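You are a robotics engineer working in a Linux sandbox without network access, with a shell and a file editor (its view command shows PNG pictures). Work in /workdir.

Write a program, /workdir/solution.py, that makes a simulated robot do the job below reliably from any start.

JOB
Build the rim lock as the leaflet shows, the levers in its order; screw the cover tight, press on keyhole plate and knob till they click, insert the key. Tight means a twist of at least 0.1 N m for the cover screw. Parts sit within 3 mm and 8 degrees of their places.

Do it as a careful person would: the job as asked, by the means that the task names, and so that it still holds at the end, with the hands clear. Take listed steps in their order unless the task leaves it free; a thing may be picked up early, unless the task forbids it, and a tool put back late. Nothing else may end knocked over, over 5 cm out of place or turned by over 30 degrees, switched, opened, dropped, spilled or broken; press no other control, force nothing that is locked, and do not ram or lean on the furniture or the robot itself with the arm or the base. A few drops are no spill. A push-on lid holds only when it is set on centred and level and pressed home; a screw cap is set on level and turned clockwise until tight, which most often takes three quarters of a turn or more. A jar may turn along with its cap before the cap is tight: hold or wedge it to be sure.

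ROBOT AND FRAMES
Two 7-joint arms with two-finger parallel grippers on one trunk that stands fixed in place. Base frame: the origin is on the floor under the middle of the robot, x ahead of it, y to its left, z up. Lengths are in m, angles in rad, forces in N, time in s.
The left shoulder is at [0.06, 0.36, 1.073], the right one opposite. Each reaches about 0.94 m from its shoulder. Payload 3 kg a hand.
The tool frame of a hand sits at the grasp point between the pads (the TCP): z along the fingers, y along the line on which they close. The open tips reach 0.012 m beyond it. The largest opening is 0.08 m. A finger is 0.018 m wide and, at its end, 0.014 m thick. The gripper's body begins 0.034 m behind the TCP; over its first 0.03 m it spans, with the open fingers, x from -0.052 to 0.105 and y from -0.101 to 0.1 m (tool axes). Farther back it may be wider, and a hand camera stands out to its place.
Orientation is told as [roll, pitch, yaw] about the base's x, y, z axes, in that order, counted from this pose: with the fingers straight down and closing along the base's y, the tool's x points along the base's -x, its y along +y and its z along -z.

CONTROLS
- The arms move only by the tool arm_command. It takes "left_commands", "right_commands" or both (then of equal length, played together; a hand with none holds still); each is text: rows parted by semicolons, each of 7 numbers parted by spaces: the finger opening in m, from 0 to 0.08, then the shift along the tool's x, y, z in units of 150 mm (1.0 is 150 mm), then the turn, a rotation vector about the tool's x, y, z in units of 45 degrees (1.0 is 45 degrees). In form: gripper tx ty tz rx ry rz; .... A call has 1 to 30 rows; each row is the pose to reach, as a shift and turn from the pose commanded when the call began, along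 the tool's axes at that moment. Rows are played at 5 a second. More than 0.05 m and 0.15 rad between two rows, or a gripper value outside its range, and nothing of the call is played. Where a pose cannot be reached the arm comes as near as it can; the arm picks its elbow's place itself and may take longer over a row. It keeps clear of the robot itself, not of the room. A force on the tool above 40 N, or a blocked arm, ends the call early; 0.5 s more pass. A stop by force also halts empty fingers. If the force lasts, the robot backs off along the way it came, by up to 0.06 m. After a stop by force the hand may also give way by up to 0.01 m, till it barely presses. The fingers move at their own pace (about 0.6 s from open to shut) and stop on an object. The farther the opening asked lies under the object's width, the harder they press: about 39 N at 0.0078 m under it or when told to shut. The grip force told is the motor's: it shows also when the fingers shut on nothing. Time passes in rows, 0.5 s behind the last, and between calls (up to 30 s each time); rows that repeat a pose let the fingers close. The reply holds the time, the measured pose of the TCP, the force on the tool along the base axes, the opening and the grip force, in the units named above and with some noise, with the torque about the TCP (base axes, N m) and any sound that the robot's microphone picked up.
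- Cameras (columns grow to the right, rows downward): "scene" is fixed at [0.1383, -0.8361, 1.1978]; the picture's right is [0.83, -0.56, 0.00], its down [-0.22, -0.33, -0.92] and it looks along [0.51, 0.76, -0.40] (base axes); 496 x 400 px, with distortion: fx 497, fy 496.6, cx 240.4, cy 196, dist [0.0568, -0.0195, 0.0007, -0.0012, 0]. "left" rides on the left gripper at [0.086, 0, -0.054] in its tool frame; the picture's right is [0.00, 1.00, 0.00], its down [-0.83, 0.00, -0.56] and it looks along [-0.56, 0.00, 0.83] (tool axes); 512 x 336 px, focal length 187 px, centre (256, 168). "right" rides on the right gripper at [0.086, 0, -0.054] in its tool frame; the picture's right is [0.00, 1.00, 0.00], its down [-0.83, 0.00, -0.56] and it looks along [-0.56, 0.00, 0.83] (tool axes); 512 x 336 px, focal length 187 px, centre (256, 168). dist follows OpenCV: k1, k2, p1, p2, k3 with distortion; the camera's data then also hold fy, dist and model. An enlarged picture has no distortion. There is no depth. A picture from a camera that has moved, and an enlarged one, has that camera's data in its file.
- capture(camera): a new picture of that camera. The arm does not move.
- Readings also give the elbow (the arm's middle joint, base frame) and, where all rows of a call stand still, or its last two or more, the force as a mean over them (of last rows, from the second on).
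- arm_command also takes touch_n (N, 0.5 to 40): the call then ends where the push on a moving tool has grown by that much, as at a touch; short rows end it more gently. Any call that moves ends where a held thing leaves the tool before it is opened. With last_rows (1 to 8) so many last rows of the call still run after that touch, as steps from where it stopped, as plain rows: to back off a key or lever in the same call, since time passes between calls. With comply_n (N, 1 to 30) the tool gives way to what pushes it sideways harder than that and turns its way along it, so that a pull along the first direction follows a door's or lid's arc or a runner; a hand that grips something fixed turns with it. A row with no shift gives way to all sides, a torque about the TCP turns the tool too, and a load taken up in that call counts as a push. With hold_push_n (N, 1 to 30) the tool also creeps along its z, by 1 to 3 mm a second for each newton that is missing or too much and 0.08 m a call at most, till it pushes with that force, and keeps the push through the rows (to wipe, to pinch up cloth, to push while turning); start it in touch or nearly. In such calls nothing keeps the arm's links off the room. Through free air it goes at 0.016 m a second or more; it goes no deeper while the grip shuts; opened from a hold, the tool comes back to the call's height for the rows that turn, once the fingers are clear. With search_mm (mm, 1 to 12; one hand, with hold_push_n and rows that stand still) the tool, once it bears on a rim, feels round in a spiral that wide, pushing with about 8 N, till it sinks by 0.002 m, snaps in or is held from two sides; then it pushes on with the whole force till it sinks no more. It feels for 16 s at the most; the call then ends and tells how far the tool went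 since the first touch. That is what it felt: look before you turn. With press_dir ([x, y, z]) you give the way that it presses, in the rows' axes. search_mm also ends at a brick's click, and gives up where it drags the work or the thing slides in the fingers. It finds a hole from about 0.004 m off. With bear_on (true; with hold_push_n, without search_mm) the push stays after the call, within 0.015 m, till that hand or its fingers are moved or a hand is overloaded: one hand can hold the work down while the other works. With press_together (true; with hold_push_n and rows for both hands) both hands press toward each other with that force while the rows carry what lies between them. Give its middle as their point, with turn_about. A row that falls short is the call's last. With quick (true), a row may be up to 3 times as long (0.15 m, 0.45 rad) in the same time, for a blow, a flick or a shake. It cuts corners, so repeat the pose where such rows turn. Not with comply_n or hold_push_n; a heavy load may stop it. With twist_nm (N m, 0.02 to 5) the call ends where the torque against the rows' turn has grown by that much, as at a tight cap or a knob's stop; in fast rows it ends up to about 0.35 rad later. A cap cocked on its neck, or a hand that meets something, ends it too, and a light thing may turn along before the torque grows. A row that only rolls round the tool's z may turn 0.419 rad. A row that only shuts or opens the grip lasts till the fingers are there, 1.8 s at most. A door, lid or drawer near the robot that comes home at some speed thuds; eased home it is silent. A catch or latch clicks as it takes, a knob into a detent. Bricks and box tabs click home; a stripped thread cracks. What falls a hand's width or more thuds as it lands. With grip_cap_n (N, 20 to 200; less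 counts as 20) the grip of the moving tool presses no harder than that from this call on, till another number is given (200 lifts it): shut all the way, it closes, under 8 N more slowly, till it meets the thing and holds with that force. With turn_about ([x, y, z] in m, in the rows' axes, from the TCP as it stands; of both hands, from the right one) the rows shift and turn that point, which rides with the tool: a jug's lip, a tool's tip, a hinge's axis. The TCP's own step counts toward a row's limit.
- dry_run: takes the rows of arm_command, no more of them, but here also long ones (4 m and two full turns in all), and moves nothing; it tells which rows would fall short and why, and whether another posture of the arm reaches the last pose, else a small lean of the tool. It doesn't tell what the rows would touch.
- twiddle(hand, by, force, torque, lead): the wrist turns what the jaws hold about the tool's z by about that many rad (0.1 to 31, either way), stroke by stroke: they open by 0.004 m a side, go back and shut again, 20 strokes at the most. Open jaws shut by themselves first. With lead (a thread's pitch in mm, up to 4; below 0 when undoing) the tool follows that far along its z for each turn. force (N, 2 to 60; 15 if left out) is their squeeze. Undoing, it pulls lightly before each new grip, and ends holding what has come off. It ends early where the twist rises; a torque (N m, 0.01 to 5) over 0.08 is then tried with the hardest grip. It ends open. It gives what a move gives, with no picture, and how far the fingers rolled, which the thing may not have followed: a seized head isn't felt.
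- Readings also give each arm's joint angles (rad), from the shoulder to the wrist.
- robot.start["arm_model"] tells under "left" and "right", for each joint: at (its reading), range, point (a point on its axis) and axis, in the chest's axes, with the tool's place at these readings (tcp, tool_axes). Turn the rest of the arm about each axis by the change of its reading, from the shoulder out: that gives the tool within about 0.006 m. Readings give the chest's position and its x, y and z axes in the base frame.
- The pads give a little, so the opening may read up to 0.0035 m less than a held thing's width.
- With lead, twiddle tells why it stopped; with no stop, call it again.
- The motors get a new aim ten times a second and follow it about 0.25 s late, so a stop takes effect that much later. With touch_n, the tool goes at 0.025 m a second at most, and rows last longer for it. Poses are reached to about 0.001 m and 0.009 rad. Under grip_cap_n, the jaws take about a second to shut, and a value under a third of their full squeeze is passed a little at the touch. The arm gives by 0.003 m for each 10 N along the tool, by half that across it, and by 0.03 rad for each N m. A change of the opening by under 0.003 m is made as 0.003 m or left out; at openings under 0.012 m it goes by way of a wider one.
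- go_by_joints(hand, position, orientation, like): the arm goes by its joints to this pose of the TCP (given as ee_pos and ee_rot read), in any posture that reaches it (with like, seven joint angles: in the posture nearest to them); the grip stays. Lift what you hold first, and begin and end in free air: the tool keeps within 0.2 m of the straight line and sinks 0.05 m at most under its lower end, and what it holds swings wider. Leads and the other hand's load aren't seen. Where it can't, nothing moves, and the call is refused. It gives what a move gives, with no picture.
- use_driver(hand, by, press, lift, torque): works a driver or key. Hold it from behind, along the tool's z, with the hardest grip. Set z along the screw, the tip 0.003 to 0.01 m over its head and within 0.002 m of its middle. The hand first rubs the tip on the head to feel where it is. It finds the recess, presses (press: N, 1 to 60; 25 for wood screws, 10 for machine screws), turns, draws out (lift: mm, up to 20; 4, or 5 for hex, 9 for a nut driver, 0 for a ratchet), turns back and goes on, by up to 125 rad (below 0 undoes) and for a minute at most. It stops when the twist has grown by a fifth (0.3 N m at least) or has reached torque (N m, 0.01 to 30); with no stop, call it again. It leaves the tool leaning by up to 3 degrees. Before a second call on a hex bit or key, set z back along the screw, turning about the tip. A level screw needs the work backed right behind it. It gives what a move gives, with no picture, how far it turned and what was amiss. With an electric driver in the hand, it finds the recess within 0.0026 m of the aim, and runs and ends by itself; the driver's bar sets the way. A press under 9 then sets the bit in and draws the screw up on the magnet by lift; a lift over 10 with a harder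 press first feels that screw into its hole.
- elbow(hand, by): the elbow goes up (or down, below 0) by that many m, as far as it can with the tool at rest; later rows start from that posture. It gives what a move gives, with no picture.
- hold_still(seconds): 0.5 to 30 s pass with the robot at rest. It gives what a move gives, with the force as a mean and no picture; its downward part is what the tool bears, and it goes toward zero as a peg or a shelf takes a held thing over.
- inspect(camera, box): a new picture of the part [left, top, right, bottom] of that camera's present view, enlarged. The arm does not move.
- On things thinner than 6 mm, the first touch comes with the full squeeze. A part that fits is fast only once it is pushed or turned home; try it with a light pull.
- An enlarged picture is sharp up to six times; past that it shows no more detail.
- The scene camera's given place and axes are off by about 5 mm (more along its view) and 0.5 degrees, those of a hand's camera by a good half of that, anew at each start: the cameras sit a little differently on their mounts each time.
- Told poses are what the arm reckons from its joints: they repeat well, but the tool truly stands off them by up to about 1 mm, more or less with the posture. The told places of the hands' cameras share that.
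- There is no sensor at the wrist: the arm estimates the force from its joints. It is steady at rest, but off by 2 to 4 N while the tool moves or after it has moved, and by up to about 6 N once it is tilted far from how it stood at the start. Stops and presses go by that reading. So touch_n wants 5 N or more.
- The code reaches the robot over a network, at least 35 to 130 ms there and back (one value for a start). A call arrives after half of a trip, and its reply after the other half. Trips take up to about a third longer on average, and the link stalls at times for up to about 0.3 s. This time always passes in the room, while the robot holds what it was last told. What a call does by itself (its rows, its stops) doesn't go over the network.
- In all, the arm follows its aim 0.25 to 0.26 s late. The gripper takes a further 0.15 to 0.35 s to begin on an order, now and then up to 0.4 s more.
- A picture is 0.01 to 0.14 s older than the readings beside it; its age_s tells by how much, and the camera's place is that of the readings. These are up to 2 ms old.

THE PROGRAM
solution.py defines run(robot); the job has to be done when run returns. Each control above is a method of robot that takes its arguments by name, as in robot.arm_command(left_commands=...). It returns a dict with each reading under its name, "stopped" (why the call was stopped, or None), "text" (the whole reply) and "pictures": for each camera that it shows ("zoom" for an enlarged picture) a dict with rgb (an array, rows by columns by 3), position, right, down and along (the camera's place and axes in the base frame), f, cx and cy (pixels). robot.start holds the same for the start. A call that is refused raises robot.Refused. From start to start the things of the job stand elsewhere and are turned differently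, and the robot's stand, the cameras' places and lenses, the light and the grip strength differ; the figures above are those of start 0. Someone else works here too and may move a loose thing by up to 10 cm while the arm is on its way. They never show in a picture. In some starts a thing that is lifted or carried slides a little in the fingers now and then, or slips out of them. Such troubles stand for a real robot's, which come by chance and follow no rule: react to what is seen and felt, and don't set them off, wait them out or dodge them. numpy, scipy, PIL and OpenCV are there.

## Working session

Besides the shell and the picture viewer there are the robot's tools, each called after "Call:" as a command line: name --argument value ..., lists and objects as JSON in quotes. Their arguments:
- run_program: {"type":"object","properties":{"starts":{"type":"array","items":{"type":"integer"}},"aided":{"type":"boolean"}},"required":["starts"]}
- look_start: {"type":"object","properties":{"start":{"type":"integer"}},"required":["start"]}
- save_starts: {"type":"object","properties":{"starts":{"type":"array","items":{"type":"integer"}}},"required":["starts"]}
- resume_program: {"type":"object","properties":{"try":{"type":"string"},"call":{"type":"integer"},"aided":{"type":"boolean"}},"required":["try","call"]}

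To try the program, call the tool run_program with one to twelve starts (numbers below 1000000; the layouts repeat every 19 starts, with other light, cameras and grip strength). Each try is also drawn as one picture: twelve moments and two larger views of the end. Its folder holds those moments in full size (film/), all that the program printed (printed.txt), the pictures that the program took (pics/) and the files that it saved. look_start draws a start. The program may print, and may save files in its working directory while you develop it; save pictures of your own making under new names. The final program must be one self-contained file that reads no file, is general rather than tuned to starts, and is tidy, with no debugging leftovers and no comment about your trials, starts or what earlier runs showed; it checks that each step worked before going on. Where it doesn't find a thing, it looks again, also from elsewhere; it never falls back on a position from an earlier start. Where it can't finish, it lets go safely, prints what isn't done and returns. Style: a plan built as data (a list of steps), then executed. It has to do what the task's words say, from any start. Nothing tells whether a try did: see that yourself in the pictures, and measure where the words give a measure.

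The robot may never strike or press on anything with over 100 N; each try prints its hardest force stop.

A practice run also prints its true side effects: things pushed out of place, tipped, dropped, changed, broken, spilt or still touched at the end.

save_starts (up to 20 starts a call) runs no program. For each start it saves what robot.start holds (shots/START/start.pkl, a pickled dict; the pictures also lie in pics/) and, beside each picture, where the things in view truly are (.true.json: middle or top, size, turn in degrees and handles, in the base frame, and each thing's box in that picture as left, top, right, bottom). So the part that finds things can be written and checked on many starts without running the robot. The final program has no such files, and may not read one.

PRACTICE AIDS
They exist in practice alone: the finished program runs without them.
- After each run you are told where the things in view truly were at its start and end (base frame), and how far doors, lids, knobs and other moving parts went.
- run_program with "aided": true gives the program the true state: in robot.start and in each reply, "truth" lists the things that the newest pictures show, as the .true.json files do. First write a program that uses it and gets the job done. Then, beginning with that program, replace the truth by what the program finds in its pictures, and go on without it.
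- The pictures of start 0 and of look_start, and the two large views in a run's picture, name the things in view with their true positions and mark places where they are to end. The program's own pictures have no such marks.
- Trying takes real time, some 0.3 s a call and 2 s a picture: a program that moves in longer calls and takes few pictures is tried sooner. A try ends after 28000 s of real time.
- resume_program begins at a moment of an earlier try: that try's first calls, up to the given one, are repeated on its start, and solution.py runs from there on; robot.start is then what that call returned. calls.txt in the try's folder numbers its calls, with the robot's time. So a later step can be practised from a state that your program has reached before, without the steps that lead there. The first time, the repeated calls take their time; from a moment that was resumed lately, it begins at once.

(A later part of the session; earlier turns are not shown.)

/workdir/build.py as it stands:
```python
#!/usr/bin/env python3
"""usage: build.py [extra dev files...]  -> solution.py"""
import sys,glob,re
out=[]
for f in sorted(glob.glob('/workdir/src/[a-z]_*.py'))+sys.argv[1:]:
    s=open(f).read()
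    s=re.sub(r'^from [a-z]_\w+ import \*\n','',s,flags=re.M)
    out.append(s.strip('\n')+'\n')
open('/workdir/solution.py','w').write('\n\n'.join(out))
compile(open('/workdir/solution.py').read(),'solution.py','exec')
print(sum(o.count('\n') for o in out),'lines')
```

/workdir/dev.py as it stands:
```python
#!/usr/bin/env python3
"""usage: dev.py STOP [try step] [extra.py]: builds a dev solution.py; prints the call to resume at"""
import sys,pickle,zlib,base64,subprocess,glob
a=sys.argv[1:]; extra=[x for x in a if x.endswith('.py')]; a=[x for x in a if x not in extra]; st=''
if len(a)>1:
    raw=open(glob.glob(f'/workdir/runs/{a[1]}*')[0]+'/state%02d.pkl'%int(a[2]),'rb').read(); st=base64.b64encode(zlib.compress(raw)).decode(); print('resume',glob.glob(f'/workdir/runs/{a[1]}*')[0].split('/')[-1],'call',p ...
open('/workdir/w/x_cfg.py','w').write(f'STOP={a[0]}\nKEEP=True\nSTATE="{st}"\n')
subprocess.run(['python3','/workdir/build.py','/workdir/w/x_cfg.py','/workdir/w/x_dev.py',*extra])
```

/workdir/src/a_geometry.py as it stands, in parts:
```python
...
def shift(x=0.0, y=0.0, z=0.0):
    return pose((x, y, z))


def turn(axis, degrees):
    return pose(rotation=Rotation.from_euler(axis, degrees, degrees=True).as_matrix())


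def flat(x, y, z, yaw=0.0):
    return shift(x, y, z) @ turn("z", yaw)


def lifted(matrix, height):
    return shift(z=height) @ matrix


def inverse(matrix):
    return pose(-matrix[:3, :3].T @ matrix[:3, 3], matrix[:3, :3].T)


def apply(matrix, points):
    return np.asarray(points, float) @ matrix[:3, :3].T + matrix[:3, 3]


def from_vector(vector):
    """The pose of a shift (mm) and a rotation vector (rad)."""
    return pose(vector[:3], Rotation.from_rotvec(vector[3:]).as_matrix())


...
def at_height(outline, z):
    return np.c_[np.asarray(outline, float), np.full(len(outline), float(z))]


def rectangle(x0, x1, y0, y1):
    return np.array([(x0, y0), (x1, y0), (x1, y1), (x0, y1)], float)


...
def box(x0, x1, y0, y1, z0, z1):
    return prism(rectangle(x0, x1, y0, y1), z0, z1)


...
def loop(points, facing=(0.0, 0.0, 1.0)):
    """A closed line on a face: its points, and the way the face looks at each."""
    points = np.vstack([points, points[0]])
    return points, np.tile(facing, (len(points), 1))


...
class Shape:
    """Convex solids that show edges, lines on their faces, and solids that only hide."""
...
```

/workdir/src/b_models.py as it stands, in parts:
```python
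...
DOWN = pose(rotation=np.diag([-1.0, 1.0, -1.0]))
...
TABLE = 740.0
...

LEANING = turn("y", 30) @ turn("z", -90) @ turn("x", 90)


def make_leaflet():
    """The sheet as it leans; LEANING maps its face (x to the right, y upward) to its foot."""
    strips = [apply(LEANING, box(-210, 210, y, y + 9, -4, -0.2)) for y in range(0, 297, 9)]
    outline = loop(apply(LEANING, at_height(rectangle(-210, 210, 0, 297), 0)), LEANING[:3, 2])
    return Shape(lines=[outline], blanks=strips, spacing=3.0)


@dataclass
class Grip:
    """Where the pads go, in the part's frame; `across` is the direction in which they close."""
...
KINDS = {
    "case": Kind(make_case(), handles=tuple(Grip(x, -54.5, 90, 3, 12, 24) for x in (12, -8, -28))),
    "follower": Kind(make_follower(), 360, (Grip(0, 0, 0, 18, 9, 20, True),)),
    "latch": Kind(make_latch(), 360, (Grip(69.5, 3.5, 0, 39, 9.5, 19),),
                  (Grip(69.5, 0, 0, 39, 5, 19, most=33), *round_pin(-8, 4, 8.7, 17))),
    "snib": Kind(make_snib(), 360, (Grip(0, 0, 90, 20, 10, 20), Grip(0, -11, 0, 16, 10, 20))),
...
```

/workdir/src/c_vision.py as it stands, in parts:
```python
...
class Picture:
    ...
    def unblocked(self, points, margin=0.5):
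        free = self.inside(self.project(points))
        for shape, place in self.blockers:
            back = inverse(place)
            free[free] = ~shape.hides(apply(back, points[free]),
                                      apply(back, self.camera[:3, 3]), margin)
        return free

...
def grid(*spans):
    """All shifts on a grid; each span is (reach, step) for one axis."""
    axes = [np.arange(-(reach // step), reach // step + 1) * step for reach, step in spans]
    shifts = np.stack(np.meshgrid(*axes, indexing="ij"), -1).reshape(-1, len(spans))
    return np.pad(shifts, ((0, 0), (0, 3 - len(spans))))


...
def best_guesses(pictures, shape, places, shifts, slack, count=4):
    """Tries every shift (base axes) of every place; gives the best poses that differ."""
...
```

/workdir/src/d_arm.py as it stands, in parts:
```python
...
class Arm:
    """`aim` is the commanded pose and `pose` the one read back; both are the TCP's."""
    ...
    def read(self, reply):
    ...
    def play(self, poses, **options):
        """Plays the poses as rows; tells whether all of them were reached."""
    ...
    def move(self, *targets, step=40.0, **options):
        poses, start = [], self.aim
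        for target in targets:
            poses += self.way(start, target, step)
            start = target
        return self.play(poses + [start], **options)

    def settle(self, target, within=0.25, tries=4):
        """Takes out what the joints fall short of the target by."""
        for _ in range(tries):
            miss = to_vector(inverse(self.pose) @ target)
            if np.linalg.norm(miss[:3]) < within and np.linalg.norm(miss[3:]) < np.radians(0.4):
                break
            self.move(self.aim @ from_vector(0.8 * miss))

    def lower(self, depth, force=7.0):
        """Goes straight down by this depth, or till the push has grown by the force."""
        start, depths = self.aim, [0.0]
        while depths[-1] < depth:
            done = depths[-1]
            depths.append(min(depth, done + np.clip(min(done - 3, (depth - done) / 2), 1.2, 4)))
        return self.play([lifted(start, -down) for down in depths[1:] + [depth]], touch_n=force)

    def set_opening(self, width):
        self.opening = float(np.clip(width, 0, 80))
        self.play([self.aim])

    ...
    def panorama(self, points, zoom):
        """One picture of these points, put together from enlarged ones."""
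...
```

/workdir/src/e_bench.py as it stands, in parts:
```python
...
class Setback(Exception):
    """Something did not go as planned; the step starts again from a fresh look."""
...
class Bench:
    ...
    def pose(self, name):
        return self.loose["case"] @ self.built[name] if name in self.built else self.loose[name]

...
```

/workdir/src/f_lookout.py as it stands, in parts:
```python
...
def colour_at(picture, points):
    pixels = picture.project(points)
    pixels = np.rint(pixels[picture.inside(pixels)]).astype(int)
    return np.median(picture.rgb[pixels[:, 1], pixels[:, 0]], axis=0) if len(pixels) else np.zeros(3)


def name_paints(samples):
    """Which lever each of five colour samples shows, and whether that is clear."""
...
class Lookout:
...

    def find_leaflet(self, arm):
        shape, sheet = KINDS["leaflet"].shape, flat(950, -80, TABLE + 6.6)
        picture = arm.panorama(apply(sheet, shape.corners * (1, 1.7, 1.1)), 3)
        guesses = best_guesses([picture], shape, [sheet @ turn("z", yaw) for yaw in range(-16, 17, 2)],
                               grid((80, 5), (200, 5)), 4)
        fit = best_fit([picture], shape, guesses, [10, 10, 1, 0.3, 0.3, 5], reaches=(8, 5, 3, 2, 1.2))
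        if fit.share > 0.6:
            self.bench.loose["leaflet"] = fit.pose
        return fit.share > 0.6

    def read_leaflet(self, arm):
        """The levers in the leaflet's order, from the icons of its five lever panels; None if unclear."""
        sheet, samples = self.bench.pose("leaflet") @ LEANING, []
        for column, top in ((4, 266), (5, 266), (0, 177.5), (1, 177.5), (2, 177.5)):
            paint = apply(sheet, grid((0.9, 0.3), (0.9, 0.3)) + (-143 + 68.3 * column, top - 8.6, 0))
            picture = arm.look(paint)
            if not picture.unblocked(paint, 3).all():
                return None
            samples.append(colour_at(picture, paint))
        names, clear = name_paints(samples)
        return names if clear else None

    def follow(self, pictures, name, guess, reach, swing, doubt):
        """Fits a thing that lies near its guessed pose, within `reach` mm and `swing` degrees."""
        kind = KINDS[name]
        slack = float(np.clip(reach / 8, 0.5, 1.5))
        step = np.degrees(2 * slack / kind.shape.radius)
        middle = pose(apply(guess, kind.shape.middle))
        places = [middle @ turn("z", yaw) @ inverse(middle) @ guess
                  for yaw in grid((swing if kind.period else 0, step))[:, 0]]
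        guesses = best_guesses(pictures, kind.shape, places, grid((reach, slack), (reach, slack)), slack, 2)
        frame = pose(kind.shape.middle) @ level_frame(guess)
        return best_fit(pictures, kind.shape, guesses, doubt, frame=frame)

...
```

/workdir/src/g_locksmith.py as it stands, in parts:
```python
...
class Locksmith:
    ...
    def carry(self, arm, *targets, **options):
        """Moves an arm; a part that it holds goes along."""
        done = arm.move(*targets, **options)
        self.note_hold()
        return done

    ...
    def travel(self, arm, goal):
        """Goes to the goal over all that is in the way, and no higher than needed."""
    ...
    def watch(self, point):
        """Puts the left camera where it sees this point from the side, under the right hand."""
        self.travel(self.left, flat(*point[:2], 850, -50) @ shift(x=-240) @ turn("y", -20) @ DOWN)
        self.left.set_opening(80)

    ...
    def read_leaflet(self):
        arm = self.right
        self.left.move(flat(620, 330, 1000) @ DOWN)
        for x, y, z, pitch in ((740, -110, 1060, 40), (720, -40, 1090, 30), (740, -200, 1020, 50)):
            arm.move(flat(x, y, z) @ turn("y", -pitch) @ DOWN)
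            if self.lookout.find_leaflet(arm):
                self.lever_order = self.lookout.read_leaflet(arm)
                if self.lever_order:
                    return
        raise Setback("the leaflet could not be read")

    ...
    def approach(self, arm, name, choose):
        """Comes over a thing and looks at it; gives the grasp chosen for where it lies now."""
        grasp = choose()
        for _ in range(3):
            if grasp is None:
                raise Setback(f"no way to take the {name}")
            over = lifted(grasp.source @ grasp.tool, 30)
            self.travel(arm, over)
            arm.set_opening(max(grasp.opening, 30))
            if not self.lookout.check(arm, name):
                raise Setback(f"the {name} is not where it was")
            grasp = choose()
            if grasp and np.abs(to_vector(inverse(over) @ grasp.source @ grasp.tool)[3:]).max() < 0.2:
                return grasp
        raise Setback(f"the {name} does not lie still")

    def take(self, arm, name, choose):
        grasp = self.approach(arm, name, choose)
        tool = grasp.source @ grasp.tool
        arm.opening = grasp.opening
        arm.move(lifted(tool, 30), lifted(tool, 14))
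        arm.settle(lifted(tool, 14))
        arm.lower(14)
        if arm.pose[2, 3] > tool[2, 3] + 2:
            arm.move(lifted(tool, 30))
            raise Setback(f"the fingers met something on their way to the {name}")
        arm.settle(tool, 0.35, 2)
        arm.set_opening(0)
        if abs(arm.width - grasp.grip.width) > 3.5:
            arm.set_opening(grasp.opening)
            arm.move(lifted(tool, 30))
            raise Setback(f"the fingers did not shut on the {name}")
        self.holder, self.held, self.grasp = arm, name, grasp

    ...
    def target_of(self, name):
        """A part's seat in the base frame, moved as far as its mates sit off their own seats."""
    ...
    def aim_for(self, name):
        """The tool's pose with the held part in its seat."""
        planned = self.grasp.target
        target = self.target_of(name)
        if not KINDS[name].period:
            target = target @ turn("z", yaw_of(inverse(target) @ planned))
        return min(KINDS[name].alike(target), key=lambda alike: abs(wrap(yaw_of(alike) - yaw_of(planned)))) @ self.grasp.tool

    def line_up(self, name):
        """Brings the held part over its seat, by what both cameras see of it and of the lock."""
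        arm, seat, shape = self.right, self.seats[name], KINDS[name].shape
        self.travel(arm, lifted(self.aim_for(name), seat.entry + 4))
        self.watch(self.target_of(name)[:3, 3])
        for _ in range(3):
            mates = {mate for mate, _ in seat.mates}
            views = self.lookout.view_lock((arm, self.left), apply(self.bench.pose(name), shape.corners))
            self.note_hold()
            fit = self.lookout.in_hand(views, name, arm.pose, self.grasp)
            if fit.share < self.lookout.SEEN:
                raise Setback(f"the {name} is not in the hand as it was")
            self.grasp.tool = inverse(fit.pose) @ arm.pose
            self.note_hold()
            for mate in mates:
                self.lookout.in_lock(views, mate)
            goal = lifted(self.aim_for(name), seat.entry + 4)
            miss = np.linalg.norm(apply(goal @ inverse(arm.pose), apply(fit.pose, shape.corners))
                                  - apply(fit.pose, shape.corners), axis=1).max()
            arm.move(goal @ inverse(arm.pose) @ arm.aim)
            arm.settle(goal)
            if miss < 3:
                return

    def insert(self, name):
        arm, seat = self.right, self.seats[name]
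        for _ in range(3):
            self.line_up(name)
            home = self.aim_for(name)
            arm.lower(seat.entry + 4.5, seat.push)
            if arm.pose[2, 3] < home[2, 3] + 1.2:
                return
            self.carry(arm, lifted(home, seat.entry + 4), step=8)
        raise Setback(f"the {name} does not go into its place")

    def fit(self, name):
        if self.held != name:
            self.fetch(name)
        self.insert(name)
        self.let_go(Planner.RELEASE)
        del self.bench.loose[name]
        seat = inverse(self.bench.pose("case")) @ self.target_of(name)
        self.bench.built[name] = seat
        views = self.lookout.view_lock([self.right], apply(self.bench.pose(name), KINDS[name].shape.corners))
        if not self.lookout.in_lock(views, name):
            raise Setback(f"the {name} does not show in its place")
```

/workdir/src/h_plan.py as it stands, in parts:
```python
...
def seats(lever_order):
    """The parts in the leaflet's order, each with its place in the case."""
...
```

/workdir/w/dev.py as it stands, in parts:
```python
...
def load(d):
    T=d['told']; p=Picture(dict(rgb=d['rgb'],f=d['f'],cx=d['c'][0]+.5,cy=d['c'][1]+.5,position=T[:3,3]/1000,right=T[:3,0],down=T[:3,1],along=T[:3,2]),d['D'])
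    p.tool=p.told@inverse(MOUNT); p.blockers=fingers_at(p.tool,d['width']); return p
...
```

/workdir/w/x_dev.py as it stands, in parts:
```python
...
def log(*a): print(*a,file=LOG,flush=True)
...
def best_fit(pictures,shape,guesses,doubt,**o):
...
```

View /workdir/w/v.png

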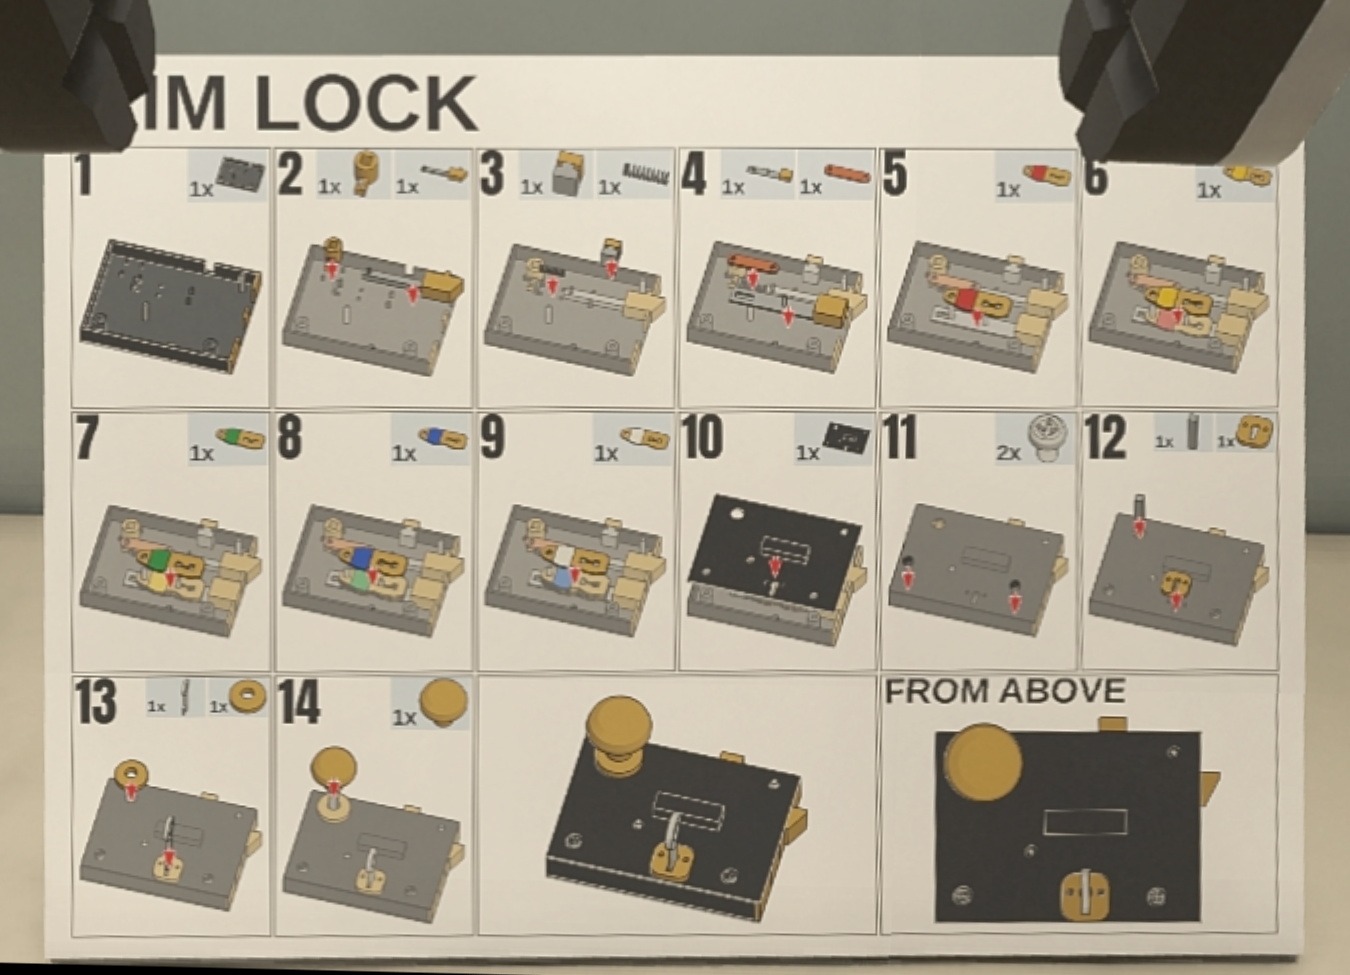

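```bash
cd /workdir && python3 - <<'E'
p='src/b_models.py'; s=open(p).read()
old=s[s.index("    strips = [apply(LEANING"):s.index("@dataclass\nclass Grip")]
s=s.replace(old,'''    strips = [apply(LEANING, box(-210, 210, y, y + 9, -4, -0.2)) for y in range(-4, 297, 9)]
    frames = [rectangle(-210, 210, -4.5, 297), rectangle(-201, 201, 3.7, 265.7), rectangle(-201, 201, 90.5, 178.5),
              rectangle(-134, 134, 90.5, 265.7), rectangle(-67, 67, 3.7, 265.7)]
    lines = [loop(apply(LEANING, at_height(frame, 0)), LEANING[:3, 2]) for frame in frames]
    return Shape(lines=lines, blanks=strips, spacing=3.0)


''')
s=s.replace('''def make_leaflet():''','''LEVER_ICONS = ((120, 257, 0), (187, 257, 0), (-147.7, 169.3, 0), (-80.7, 169.3, 0), (-13.7, 169.3, 0))


def make_leaflet():''').replace('turn("x", 90)\n\n\nLEVER_ICONS','turn("x", 90)\nLEVER_ICONS')
open(p,'w').write(s)
p='src/f_lookout.py'; s=open(p).read()
old=s[s.index("    def find_leaflet"):s.index("    def follow")]
s=s.replace(old,'''    def read_leaflet(self, arm):
        """The levers in the leaflet's order, from the icons of its five lever panels; None if unclear."""
        shape, sheet = KINDS["leaflet"].shape, flat(945, -80, TABLE + 8.4)
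        picture = arm.panorama(apply(sheet, shape.corners * (1, 1.7, 1.1)), 3)
        guesses = best_guesses([picture], shape, [sheet @ turn("z", yaw) for yaw in np.arange(-16, 17, 1.5)],
                               grid((80, 4), (200, 4)), 3, 6)
        fit = best_fit([picture], shape, guesses, [10, 10, 1, 0.3, 0.3, 5], reaches=(6, 4, 3, 2, 1.5, 1.5))
        paints = [apply(fit.pose @ LEANING, grid((1, 0.25), (1, 0.25)) + icon) for icon in LEVER_ICONS]
        if fit.share < 0.7 or not picture.unblocked(np.vstack(paints), 3).all():
            return None
        self.bench.loose["leaflet"] = fit.pose
        names, clear = name_paints([colour_at(picture, paint) for paint in paints])
        return names if clear else None

''')
open(p,'w').write(s)
p='src/g_locksmith.py'; s=open(p).read()
s=s.replace('''            if self.lookout.find_leaflet(arm):
                self.lever_order = self.lookout.read_leaflet(arm)
                if self.lever_order:
                    return
''','''            self.lever_order = self.lookout.read_leaflet(arm)
            if self.lever_order:
                return
''').replace("((740, -110, 1060, 40), (720, -40, 1090, 30), (740, -200, 1020, 50))","((720, -70, 1090, 30), (740, 0, 1060, 40), (740, -180, 1040, 40))")
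open(p,'w').write(s)
p='w/x_dev.py'; s=open(p).read()
s=s.replace("(t|left_|right_|chest)[\\w ]*:',l)","(t:|left_|right_|chest|\\w+ joints allow)',l)")
open(p,'w').write(s)
E
python3 dev.py 5 012 1
```

```text
1585 lines
resume 012_start0 call 25
```

Call:
resume_program --try "012_start0" --call 25

```text
start 0: the program ran to its end; ended at 144 s after 92 calls; force stops 0; side effects: none; picture: runs/013_start0/film.png
truly, at the start (base frame, m): rim lock case middle [0.783, -0.074, 0.758], turned -69.0 degrees; dead bolt middle [0.858, 0.135, 0.75], turned -96.0 degrees; red lever middle [0.678, 0.149, 0.757], turned -101.0 degrees; yellow lever middle [0.755, 0.239, 0.757], turned -101.0 degrees; green lever middle [0.621, 0.16, 0.757], turned -101.0 degrees; blue lever middle [0.698, 0.251, 0.757], turned -101.0 degrees; white lever middle [0.735, 0.137, 0.757], turned -101.0 degrees; bevelled latch middle [0.845, 0.304, 0.749], turned -95.0 degrees; brass follower middle [0.657, 0.389, 0.75], turned -71.0 degrees; latch spring middle [0.83, -0.258, 0.759], turned -92.0 degrees; copper link middle [0.785, -0.282, 0.758], turned -92.0 degrees; snib slide middle [0.828, -0.314, 0.758], turned -92.0 degrees; black lock cover middle [0.698, -0.454, 0.746], turned -82.0 degrees; square spindle middle [0.664, -0.242, 0.773], turned -92.0 degrees; brass rose middle [0.646, 0.261, 0.752], turned -101.0 degrees; long door key middle [0.664, -0.315, 0.786], turned -92.0 degrees
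truly, at the end (base frame, m): rim lock case middle [0.743, -0.089, 0.758], turned -69.0 degrees; dead bolt middle [0.858, 0.135, 0.75], turned -96.0 degrees; red lever middle [0.678, 0.149, 0.757], turned -101.0 degrees; yellow lever middle [0.755, 0.239, 0.757], turned -101.0 degrees; green lever middle [0.621, 0.16, 0.757], turned -101.0 degrees; blue lever middle [0.698, 0.251, 0.757], turned -101.0 degrees; white lever middle [0.735, 0.137, 0.757], turned -101.0 degrees; bevelled latch middle [0.845, 0.304, 0.749], turned -95.0 degrees; brass follower middle [0.756, -0.031, 0.756], turned -69.0 degrees; latch spring middle [0.83, -0.258, 0.759], turned -92.0 degrees; copper link middle [0.785, -0.282, 0.758], turned -92.0 degrees; snib slide middle [0.828, -0.314, 0.758], turned -92.0 degrees; black lock cover middle [0.698, -0.454, 0.746], turned -82.0 degrees; square spindle middle [0.664, -0.242, 0.773], turned -92.0 degrees; brass rose middle [0.646, 0.261, 0.752], turned -101.0 degrees; long door key middle [0.664, -0.315, 0.786], turned -92.0 degrees
4 follower [0.68 0.01 0.1 ] [ 0.2  -0.03 -0.15] 139
stopped before 5 141 s
```

```bash
cd /workdir && cut -c1-190 runs/013_start0/log.txt | tail -62
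```

```text
  #53 arm_com r rows=4  p=[ 620.  -330.2  929.5] w=9.8 F=[-0.1  0.6 -0.5]  
  #54 arm_com l rows=11  p=[662.  391.6 790.9] w=80.1 F=[ 0.3 -0.7  0.5]  
  #55 arm_com l rows=1  p=[661.9 391.5 791. ] w=30.4 F=[ 0.3 -0.8  0.5]  
  fit3 check follower p=[662.55 390.17 739.73] yaw -71.1 tilt 0.1 share 0.88 n 206 d0=[ 0.01  0.56 -0.22] [-0.06 -0.04 -0.19]
  #57 arm_com l rows=3  p=[662.5 391.4 775.2] w=30.4 F=[-0.5 -0.7  0.7]  
  #58 arm_com l rows=2  p=[662.5 391.5 775.2] w=30.4 F=[-0.4 -0.8  0.6]  
  #59 arm_com l rows=2  p=[662.5 391.5 775.3] w=30.4 F=[ 0.1 -0.1  0.9]  
  #60 arm_com l rows=2  p=[662.6 389.9 775.4] w=30.4 F=[ 0.  -0.1 -0.5]  
  #61 arm_com l rows=2  p=[662.  391.1 775.5] w=30.4 F=[ 0.5 -0.1  1.1]  
  #62 arm_com l rows=10 {'touch_n': 7.0} p=[662.1 391.  761.3] w=30.4 F=[-1.   0.1  0.7]  
  #63 arm_com l rows=2  p=[662.8 391.9 761.5] w=30.4 F=[-0.3 -0.5  0.6]  
  #64 arm_com l rows=2  p=[662.5 391.2 761.4] w=30.4 F=[-1.3  0.5  0.7]  
  #65 arm_com l rows=1  p=[662.5 391.  761.6] w=16.4 F=[-0.7  1.2  0.1]  
  #66 arm_com l rows=14  p=[685.   51.1 769.6] w=16.4 F=[-0.3 -1.4 -0.4]  
  #67 arm_com l rows=8 {'touch_n': 7.0} p=[685.1  50.7 761.7] w=16.4 F=[ 0.4 -0.4  1.9]  
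  #68 arm_com l rows=1  p=[685.2  50.6 761.7] w=24.5 F=[-0.6  0.   0.9]  
  #69 arm_com l rows=5  p=[685.1  50.8 791.1] w=24.5 F=[ 0.6 -0.2  1. ]  
  #70 arm_com l rows=16  p=[620.1 330.9 930.2] w=24.5 F=[-0.9 -0.4 -0.6]  
  #71 arm_com r rows=18  p=[685.3  49.3 790.3] w=9.8 F=[-0.5 -1.   1.6]  
  #72 arm_com r rows=1  p=[685.1  49.6 790.8] w=29.7 F=[-1.2  0.7  0.3]  
  fit4 check follower p=[685.82  51.43 740.17] yaw -89.1 tilt 0.3 share 0.94 n 222 d0=[-0.22 -0.23  0.07] [-0.02  0.01  0.8 ]
  #74 arm_com r rows=3  p=[685.8  50.8 775.4] w=24.8 F=[0.3 0.5 0.5]  
  #75 arm_com r rows=2  p=[685.8  50.9 774.8] w=24.8 F=[0.6 0.7 0.1]  
  #76 arm_com r rows=2  p=[685.7  50.9 774.7] w=24.8 F=[ 0.4  1.5 -0.1]  
  #77 arm_com r rows=2  p=[685.7  50.9 776. ] w=24.8 F=[ 0.7  0.7 -0.7]  
  #78 arm_com r rows=2  p=[685.6  51.  774.8] w=24.8 F=[1.2 1.8 1.3]  
  #79 arm_com r rows=10 {'touch_n': 7.0} p=[685.6  51.  761.3] w=24.8 F=[-0.4  0.   1.1]  
  #80 arm_com r rows=1  p=[685.7  51.  761.3] w=16.4 F=[-0.4  0.   0.9]  
  #81 arm_com r rows=8  p=[762.  -30.  784.7] w=16.4 F=[ 0.8  1.2 -0.7]  
  #82 arm_com l rows=18  p=[607.3 155.6 850.1] w=24.5 F=[-1.1 -1.   0.3]  
  #83 arm_com l rows=1  p=[607.2 155.6 850.1] w=80.1 F=[-1.  -1.1  0.2]  
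  fit5 view_lock case p=[743.29 -89.66 743.55] yaw -69.5 tilt 0.1 share 0.86 n 740 d0=[-0.23  0.09  0.26] [ 0.02 -0.2   0.05]
  fit6 view_lock case p=[743.22 -90.31 742.88] yaw -69.7 tilt 0.0 share 0.65 n 793 d0=[ 2.19  0.44 -0.66] [-0.01 -0.09 -0.13]
  fit7 line_up follower p=[761.15 -29.34 763.73] yaw -69.5 tilt 0.5 share 0.86 n 284 d0=[ 0.62 -0.45  0.41] [-0.35 -0.13  0.02]
  #88 arm_com r rows=2  p=[762.2 -29.7 784.2] w=16.4 F=[-0.3 -0.4 -1.2]  
  #89 arm_com r rows=2  p=[761.5 -30.1 784.4] w=16.4 F=[ 0.  -0.4 -1.5]  
  #90 arm_com r rows=2  p=[761.6 -30.2 784.3] w=16.4 F=[-0.5  0.4  0.1]  
  #91 arm_com r rows=2  p=[762.4 -30.3 784.6] w=16.4 F=[0.6 0.4 0.3]  
  #92 arm_com r rows=2  p=[762.6 -30.3 784.7] w=16.4 F=[ 0.3  0.4 -0.5]  
  #93 arm_com r rows=11 {'touch_n': 7.0} p=[763.2 -29.9 773.4] w=16.8 F=[ 0.4 -0.7  0. ] stopped in row 10 (right hand): the force on the tool changed by as much as was asked; the commanded 
  #94 arm_com r rows=3  p=[760.8 -30.5 784.8] w=16.8 F=[ 0.2 -0.5 -0.6]  
  #95 arm_com r rows=6  p=[760.9 -30.3 784.5] w=16.8 F=[ 0.9  0.7 -0.2]  
  #96 arm_com l rows=6  p=[606.7 154.9 850.1] w=80.1 F=[-1.2 -0.7  0.7]  
  #97 arm_com l rows=1  p=[606.7 155.  850.1] w=80.1 F=[-1.2 -0.8  0.7]  
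  fit8 view_lock case p=[743.26 -89.43 743.32] yaw -69.6 tilt 0.1 share 0.85 n 620 d0=[-0.22  0.05 -0.23] [-0.03 -0.01 -0.03]
  fit9 view_lock case p=[742.82 -89.94 743.  ] yaw -69.7 tilt 0.0 share 0.66 n 813 d0=[ 0.54 -0.01 -0.32] [-0.02 -0.06 -0.1 ]
  fit10 line_up follower p=[759.64 -30.76 764.14] yaw -69.5 tilt 5.1 share 0.81 n 268 d0=[ 0.09 -1.35  0.3 ] [-5.4  -0.04 -0.02]
  #102 arm_com r rows=2  p=[761.  -29.7 783.8] w=16.8 F=[-0.2  0.5 -0.3]  
  fit11 view_lock case p=[743.25 -89.59 743.37] yaw -69.6 tilt 0.1 share 0.86 n 471 d0=[ 0.14 -0.07  0.05] [ 0.05 -0.02  0.01]
  fit12 view_lock case p=[743.08 -90.41 742.85] yaw -69.7 tilt 0.0 share 0.67 n 834 d0=[ 1.74  0.51 -0.53] [-0.02 -0.07 -0.09]
  fit13 line_up follower p=[761.24 -29.88 763.28] yaw -69.6 tilt 0.4 share 0.80 n 268 d0=[ 0.05  0.11 -0.07] [-0.02 -0.03 -0.06]
  #107 arm_com r rows=2  p=[760.9 -29.7 783.9] w=16.8 F=[-1.2 -0.7 -0.6]  
  #108 arm_com r rows=2  p=[761.1 -29.1 784.6] w=16.8 F=[-1.1 -0.8  0.2]  
  #109 arm_com r rows=2  p=[760.7 -29.6 783.6] w=16.8 F=[-0.6 -0.3 -0.1]  
  #110 arm_com r rows=2  p=[760.6 -29.6 783.6] w=16.8 F=[-0.5 -0.3  0. ]  
  #111 arm_com r rows=2  p=[761.4 -28.6 784.5] w=16.8 F=[ 0.1  0.6 -0.6]  
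  #112 arm_com r rows=11 {'touch_n': 7.0} p=[761.5 -29.4 767. ] w=16.8 F=[-1.1  0.8 -0.2]  
  #113 arm_com r rows=1  p=[761.6 -29.  767. ] w=19.2 F=[ 0.9  2.2 -0.1]  
  #114 arm_com r rows=5  p=[761.5 -28.7 796.8] w=19.2 F=[0.2 1.2 0.1]  
  fit14 view_lock case p=[743.07 -88.55 743.42] yaw -69.3 tilt 0.0 share 0.89 n 700 d0=[ 0.14 -0.24  0.04] [-0.06 -0.03  0.27]
  fit15 in_lock follower p=[761.19 -28.98 746.52] yaw -69.4 tilt 0.2 share 0.98 n 198 d0=[ 0.03 -0.28  0.1 ] [ 0.2  -0.03 -0.15]
  #117 hold_st r rows=1 {'seconds': 0.5} p=[761.5 -28.6 796.7] w=19.2 F=[0.2 1.2 0.1]  
```

```bash
cd /workdir && cat > w/x_fine.py <<'E'
import pickle
def run(robot):
    a=Arm(robot,'right'); T=flat(750,-60,860,21)@DOWN; a.move(flat(750,-60,1000,21)@DOWN,T); out={}
    def err(t): return np.r_[(a.pose-t)[:3,3],np.degrees(Rotation.from_matrix(a.pose[:3,:3]@t[:3,:3].T).as_rotvec())]
    def rec(k,t): out.setdefault(k,[]).append(np.r_[(t-T)[:3,3],err(t)])
    for ax in range(3):
        a.move(T)
        for v in [*np.arange(1,9)*.3,*(2.4-np.arange(1,13)*.3)]:
            t=pose(np.eye(3)[ax]*v)@T; a.play([t]); rec(f'ramp{ax}',t)
    rng=np.random.default_rng(0)
    for i in range(8):
        a.move(pose(rng.normal(0,6,3))@T); a.move(T); rec('plain',T)
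        for j in range(2): a.read(robot.hold_still(seconds=1.0)); rec('wait%d'%j,T)
    for name,amps in (('dither',[2,1.5,1.1,.8,.5,.3,.15]),('dither2',[2,2,1.3,1.3,.8,.8,.4,.4])):
      for i in range(8):
        a.move(pose(rng.normal(0,6,3))@T)
        sg=[(-1)**(k if name=='dither' else k//2) for k in range(len(amps))]
        a.play([pose(s*v*np.array([1,1,.6]))@T@turn('z',.3*s*v) for s,v in zip(sg,amps)]+[T]); rec(name,T)
        for d in (4,8,20):
            t=lifted(T,-d); a.play([lifted(a.aim,-k*(a.aim-t)[2,3]/3) for k in (1,2,3)],touch_n=7); rec(name+'_%d'%d,t)
    pickle.dump(out,open('fine.pkl','wb'))
E
python3 build.py w/x_fine.py
```

```text
1548 lines
```

Call:
run_program --starts '[0]'

```text
start 0: the program ran to its end; ended at 197 s after 176 calls; force stops 0; side effects: none; picture: runs/014_start0/film.png
truly, at the start (base frame, m): rim lock case middle [0.783, -0.074, 0.758], turned -69.0 degrees; dead bolt middle [0.858, 0.135, 0.75], turned -96.0 degrees; red lever middle [0.678, 0.149, 0.757], turned -101.0 degrees; yellow lever middle [0.755, 0.239, 0.757], turned -101.0 degrees; green lever middle [0.621, 0.16, 0.757], turned -101.0 degrees; blue lever middle [0.698, 0.251, 0.757], turned -101.0 degrees; white lever middle [0.735, 0.137, 0.757], turned -101.0 degrees; bevelled latch middle [0.845, 0.304, 0.749], turned -95.0 degrees; brass follower middle [0.657, 0.389, 0.75], turned -71.0 degrees; latch spring middle [0.83, -0.258, 0.759], turned -92.0 degrees; copper link middle [0.785, -0.282, 0.758], turned -92.0 degrees; snib slide middle [0.828, -0.314, 0.758], turned -92.0 degrees; black lock cover middle [0.698, -0.454, 0.746], turned -82.0 degrees; square spindle middle [0.664, -0.242, 0.773], turned -92.0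 degrees; brass rose middle [0.646, 0.261, 0.752], turned -101.0 degrees; long door key middle [0.664, -0.315, 0.786], turned -92.0 degrees
truly, at the end (base frame, m): rim lock case middle [0.783, -0.074, 0.758], turned -69.0 degrees; dead bolt middle [0.858, 0.135, 0.75], turned -96.0 degrees; red lever middle [0.678, 0.149, 0.757], turned -101.0 degrees; yellow lever middle [0.755, 0.239, 0.757], turned -101.0 degrees; green lever middle [0.621, 0.16, 0.757], turned -101.0 degrees; blue lever middle [0.698, 0.251, 0.757], turned -101.0 degrees; white lever middle [0.735, 0.137, 0.757], turned -101.0 degrees; bevelled latch middle [0.845, 0.304, 0.749], turned -95.0 degrees; brass follower middle [0.657, 0.389, 0.75], turned -71.0 degrees; latch spring middle [0.83, -0.258, 0.759], turned -92.0 degrees; copper link middle [0.785, -0.282, 0.758], turned -92.0 degrees; snib slide middle [0.828, -0.314, 0.758], turned -92.0 degrees; black lock cover middle [0.698, -0.454, 0.746], turned -82.0 degrees; square spindle middle [0.664, -0.242, 0.773], turned -92.0 degrees; brass rose middle [0.646, 0.261, 0.752], turned -101.0 degrees; long door key middle [0.664, -0.315, 0.786], turned -92.0 degrees
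```

```bash
cd /workdir && python3 - <<'E'
import pickle,numpy as np
np.set_printoptions(suppress=True,precision=2,linewidth=200)
o=pickle.load(open('runs/014_start0/fine.pkl','rb'))
for k,v in o.items():
    v=np.array(v)
    if 'ramp' in k: ax=int(k[-1]); print(k,'cmd',v[:,ax].round(1)); print('   pos',(v[:,ax]+v[:,3+ax]).round(1))
    else: print(k,'mean',v[:,3:].mean(0),'sd',v[:,3:].std(0))
print(np.array(o['plain'])[:,3:6].T); print(np.array(o['wait1'])[:,3:6].T)
E
```

```text
ramp0 cmd [ 0.3  0.6  0.9  1.2  1.5  1.8  2.1  2.4  2.1  1.8  1.5  1.2  0.9  0.6  0.3  0.  -0.3 -0.6 -0.9 -1.2]
   pos [-0.4  0.5  0.5  1.1  1.2  2.   2.   2.   2.   2.   2.   1.5  1.5  0.6  0.2  0.   0.  -0.8 -0.9 -1.3]
ramp1 cmd [ 0.3  0.6  0.9  1.2  1.5  1.8  2.1  2.4  2.1  1.8  1.5  1.2  0.9  0.6  0.3  0.  -0.3 -0.6 -0.9 -1.2]
   pos [ 0.6  0.6  0.6  1.   2.1  2.   2.   2.   2.   2.   2.   2.   1.4  0.5  0.6 -0.2 -0.2 -0.2 -0.2 -1.6]
ramp2 cmd [ 0.3  0.6  0.9  1.2  1.5  1.8  2.1  2.4  2.1  1.8  1.5  1.2  0.9  0.6  0.3  0.  -0.3 -0.6 -0.9 -1.2]
   pos [ 0.2  0.2  1.3  1.1  1.1  1.1  2.2  2.   2.   2.   0.9  1.   1.   0.   0.1  0.1 -0.8 -0.6 -0.6 -0.6]
plain mean [-0.24 -0.18  0.04  0.04 -0.11  0.01] sd [0.19 0.17 0.21 0.   0.   0.04]
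wait0 mean [-0.25 -0.21 -0.03  0.04 -0.11 -0.  ] sd [0.19 0.16 0.18 0.   0.   0.03]
wait1 mean [-0.24 -0.21  0.    0.04 -0.11 -0.  ] sd [0.19 0.16 0.18 0.   0.   0.03]
dither mean [-0.09  0.01 -0.18  0.01  0.01  0.05] sd [0.22 0.19 0.31 0.04 0.06 0.13]
dither_4 mean [-0.15 -0.16 -0.26 -0.01  0.03  0.05] sd [0.29 0.24 0.22 0.03 0.07 0.13]
dither_8 mean [-0.21 -0.11 -0.11 -0.02  0.04  0.05] sd [0.28 0.18 0.11 0.03 0.07 0.13]
dither_20 mean [-0.01 -0.   -0.08  0.    0.    0.06] sd [0.28 0.22 0.23 0.02 0.05 0.13]
dither2 mean [-0.12 -0.15 -0.34 -0.02  0.04 -0.03] sd [0.17 0.25 0.28 0.03 0.07 0.15]
dither2_4 mean [-0.15 -0.15 -0.22 -0.03  0.07 -0.03] sd [0.24 0.26 0.24 0.03 0.07 0.15]
dither2_8 mean [-0.2  -0.24 -0.15 -0.02  0.06 -0.03] sd [0.23 0.22 0.25 0.03 0.08 0.15]
dither2_20 mean [-0.02 -0.17 -0.08 -0.02  0.04 -0.02] sd [0.22 0.19 0.23 0.03 0.08 0.14]
[[-0.2 -0.2 -0.3 -0.4 -0.6 -0.1  0.1 -0.2]
 [-0.1 -0.2  0.1 -0.4  0.  -0.3 -0.1 -0.4]
 [ 0.   0.1  0.1 -0.3 -0.3  0.3  0.2  0.2]]
[[-0.2 -0.2 -0.3 -0.4 -0.6 -0.1  0.1 -0.2]
 [ 0.  -0.2 -0.1 -0.4 -0.1 -0.3 -0.1 -0.5]
 [ 0.1  0.1  0.1 -0.3 -0.2  0.3 -0.1  0. ]]
```

```bash
cd /workdir
python3 - <<'E'
p='src/d_arm.py'; s=open(p).read()
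old=s[s.index("    def settle("):s.index("    def lower(")]
s=s.replace(old,'''    def settle(self, target, within, tries=6):
        """Comes to the target from aside till it is met, since the joints ignore very small steps."""
        command = target
        for _ in range(tries):
            self.play([shift(2, 2, 4) @ command @ from_vector(np.r_[0, 0, 0, 0.008, 0.008, 0.015]), command, command])
            miss = (target - self.pose)[:3, 3]
            if np.hypot(*miss[:2]) < within:
                break
            command = pose(0.5 * miss) @ command

''')
s=s.replace('''        self.opening = float(np.clip(width, 0, 80))
        self.play([self.aim])''','''        width = float(np.clip(width, 0, 80))
        if width != self.opening:
            self.opening = width
            self.play([self.aim])''')
open(p,'w').write(s)
p='src/g_locksmith.py'; s=open(p).read()
s=s.replace('''        arm.settle(lifted(tool, 14))
''','').replace('''        arm.settle(tool, 0.35, 2)
''','')
s=s.replace('''        self.travel(self.left, flat(*point[:2], 850, -50) @ shift(x=-240) @ turn("y", -20) @ DOWN)
''','''        goal = flat(*point[:2], 850, -50) @ shift(x=-240) @ turn("y", -20) @ DOWN
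        if np.abs(self.left.aim - goal).max() > 15:
            self.travel(self.left, goal)
''')
old=s[s.index("            goal = lifted(self.aim_for(name), seat.entry + 4)\n"):s.index("    def fit(")]
s=s.replace(old,'''            goal = lifted(self.aim_for(name), seat.entry + 4)
            corners = apply(fit.pose, shape.corners)
            if np.linalg.norm(apply(goal @ inverse(arm.pose), corners) - corners, axis=1).max() < 3:
                return
            self.carry(arm, goal)

    def insert(self, name):
        arm, seat = self.right, self.seats[name]
        self.travel(arm, lifted(self.aim_for(name), seat.entry + 4))
        self.watch(self.target_of(name)[:3, 3])
        for _ in range(3):
            self.line_up(name)
            home = self.aim_for(name)
            arm.settle(lifted(home, seat.entry + 1), 0.25)
            arm.lower(seat.entry + 1.5, seat.push)
            if arm.pose[2, 3] < home[2, 3] + 1.2:
                return
            self.carry(arm, lifted(home, seat.entry + 4), step=8)
        raise Setback(f"the {name} does not go into its place")

''')
s=s.replace('''        self.travel(arm, lifted(self.aim_for(name), seat.entry + 4))
        self.watch(self.target_of(name)[:3, 3])
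        for _ in range(3):
            mates''','''        for _ in range(3):
            mates''')
open(p,'w').write(s)
E
cat > w/lg.sh <<'E'
#!/bin/bash
# usage: lg.sh try from_step [to_step]: compact log
awk -v a=$2 -v b=${3:-$2} '/^STEP/{on=($2>=a&&$2<=b)} on' /workdir/runs/$1*/log.txt | sed -E "s/arm_com //; s/ +/ /g; s/\[ /[/g; s/ \]/]/g; s/\{'touch_n': ([0-9]+)(.0)?\}/T\1/; s/stopped in row ([0-9]+) \((\w+) hand\): the force on the tool changed by as much as was asked[^|]*/TOUCH@\1/; s/rows=/r/" | cut -c1-${W:-170}
E
chmod +x w/lg.sh; python3 dev.py 11 013 5
```

```text
1588 lines
resume 013_start0 call 117
```

```bash
cd /workdir && head -2 runs/013_start0/calls.txt; tail -2 runs/013_start0/calls.txt
```

```text
1 1.6 s arm_command
2 3.5 s arm_command
116 142.2 s inspect
117 144.0 s hold_still
```

Call:
resume_program --try "013_start0" --call 117

```text
start 0: the program ran to its end; ended at 264 s after 75 calls; force stops 0; side effects: none; picture: runs/015_start0/film.png
truly, at the start (base frame, m): rim lock case middle [0.783, -0.074, 0.758], turned -69.0 degrees; dead bolt middle [0.858, 0.135, 0.75], turned -96.0 degrees; red lever middle [0.678, 0.149, 0.757], turned -101.0 degrees; yellow lever middle [0.755, 0.239, 0.757], turned -101.0 degrees; green lever middle [0.621, 0.16, 0.757], turned -101.0 degrees; blue lever middle [0.698, 0.251, 0.757], turned -101.0 degrees; white lever middle [0.735, 0.137, 0.757], turned -101.0 degrees; bevelled latch middle [0.845, 0.304, 0.749], turned -95.0 degrees; brass follower middle [0.657, 0.389, 0.75], turned -71.0 degrees; latch spring middle [0.83, -0.258, 0.759], turned -92.0 degrees; copper link middle [0.785, -0.282, 0.758], turned -92.0 degrees; snib slide middle [0.828, -0.314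, 0.758], turned -92.0 degrees; black lock cover middle [0.698, -0.454, 0.746], turned -82.0 degrees; square spindle middle [0.664, -0.242, 0.773], turned -92.0 degrees; brass rose middle [0.646, 0.261, 0.752], turned -101.0 degrees; long door key middle [0.664, -0.315, 0.786], turned -92.0 degrees
truly, at the end (base frame, m): rim lock case middle [0.743, -0.089, 0.758], turned -69.0 degrees; dead bolt middle [0.858, 0.135, 0.75], turned -96.0 degrees; red lever middle [0.678, 0.149, 0.757], turned -101.0 degrees; yellow lever middle [0.755, 0.239, 0.757], turned -101.0 degrees; green lever middle [0.621, 0.16, 0.757], turned -101.0 degrees; blue lever middle [0.698, 0.251, 0.757], turned -101.0 degrees; white lever middle [0.735, 0.137, 0.757], turned -101.0 degrees; bevelled latch middle [0.779, -0.116, 0.755], turned -69.0 degrees; brass follower middle [0.756, -0.031, 0.756], turned -69.0 degrees; latch spring middle [0.83, -0.258, 0.759], turned -92.0 degrees; copper link middle [0.785, -0.282, 0.758], turned -92.0 degrees; snib slide middle [0.803, -0.093, 0.756], turned -70.0 degrees; black lock cover middle [0.698, -0.454, 0.746], turned -82.0 degrees; square spindle middle [0.664, -0.242, 0.773], turned -92.0 degrees; brass rose middle [0.646, 0.261, 0.752], turned -101.0 degrees; long door key middle [0.664, -0.315, 0.786], turned -92.0 degrees
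5 latch [ 0.43 -0.03  0.12] [0.32 0.01 0.19] 87
6 snib [-0.3   0.46 -0.04] [-0.16 -0.05 -0.47] 171
step 7 ('fit', 'spring') SETBACK the fingers met something on their way to the spring
stopped before 7 188 s
```

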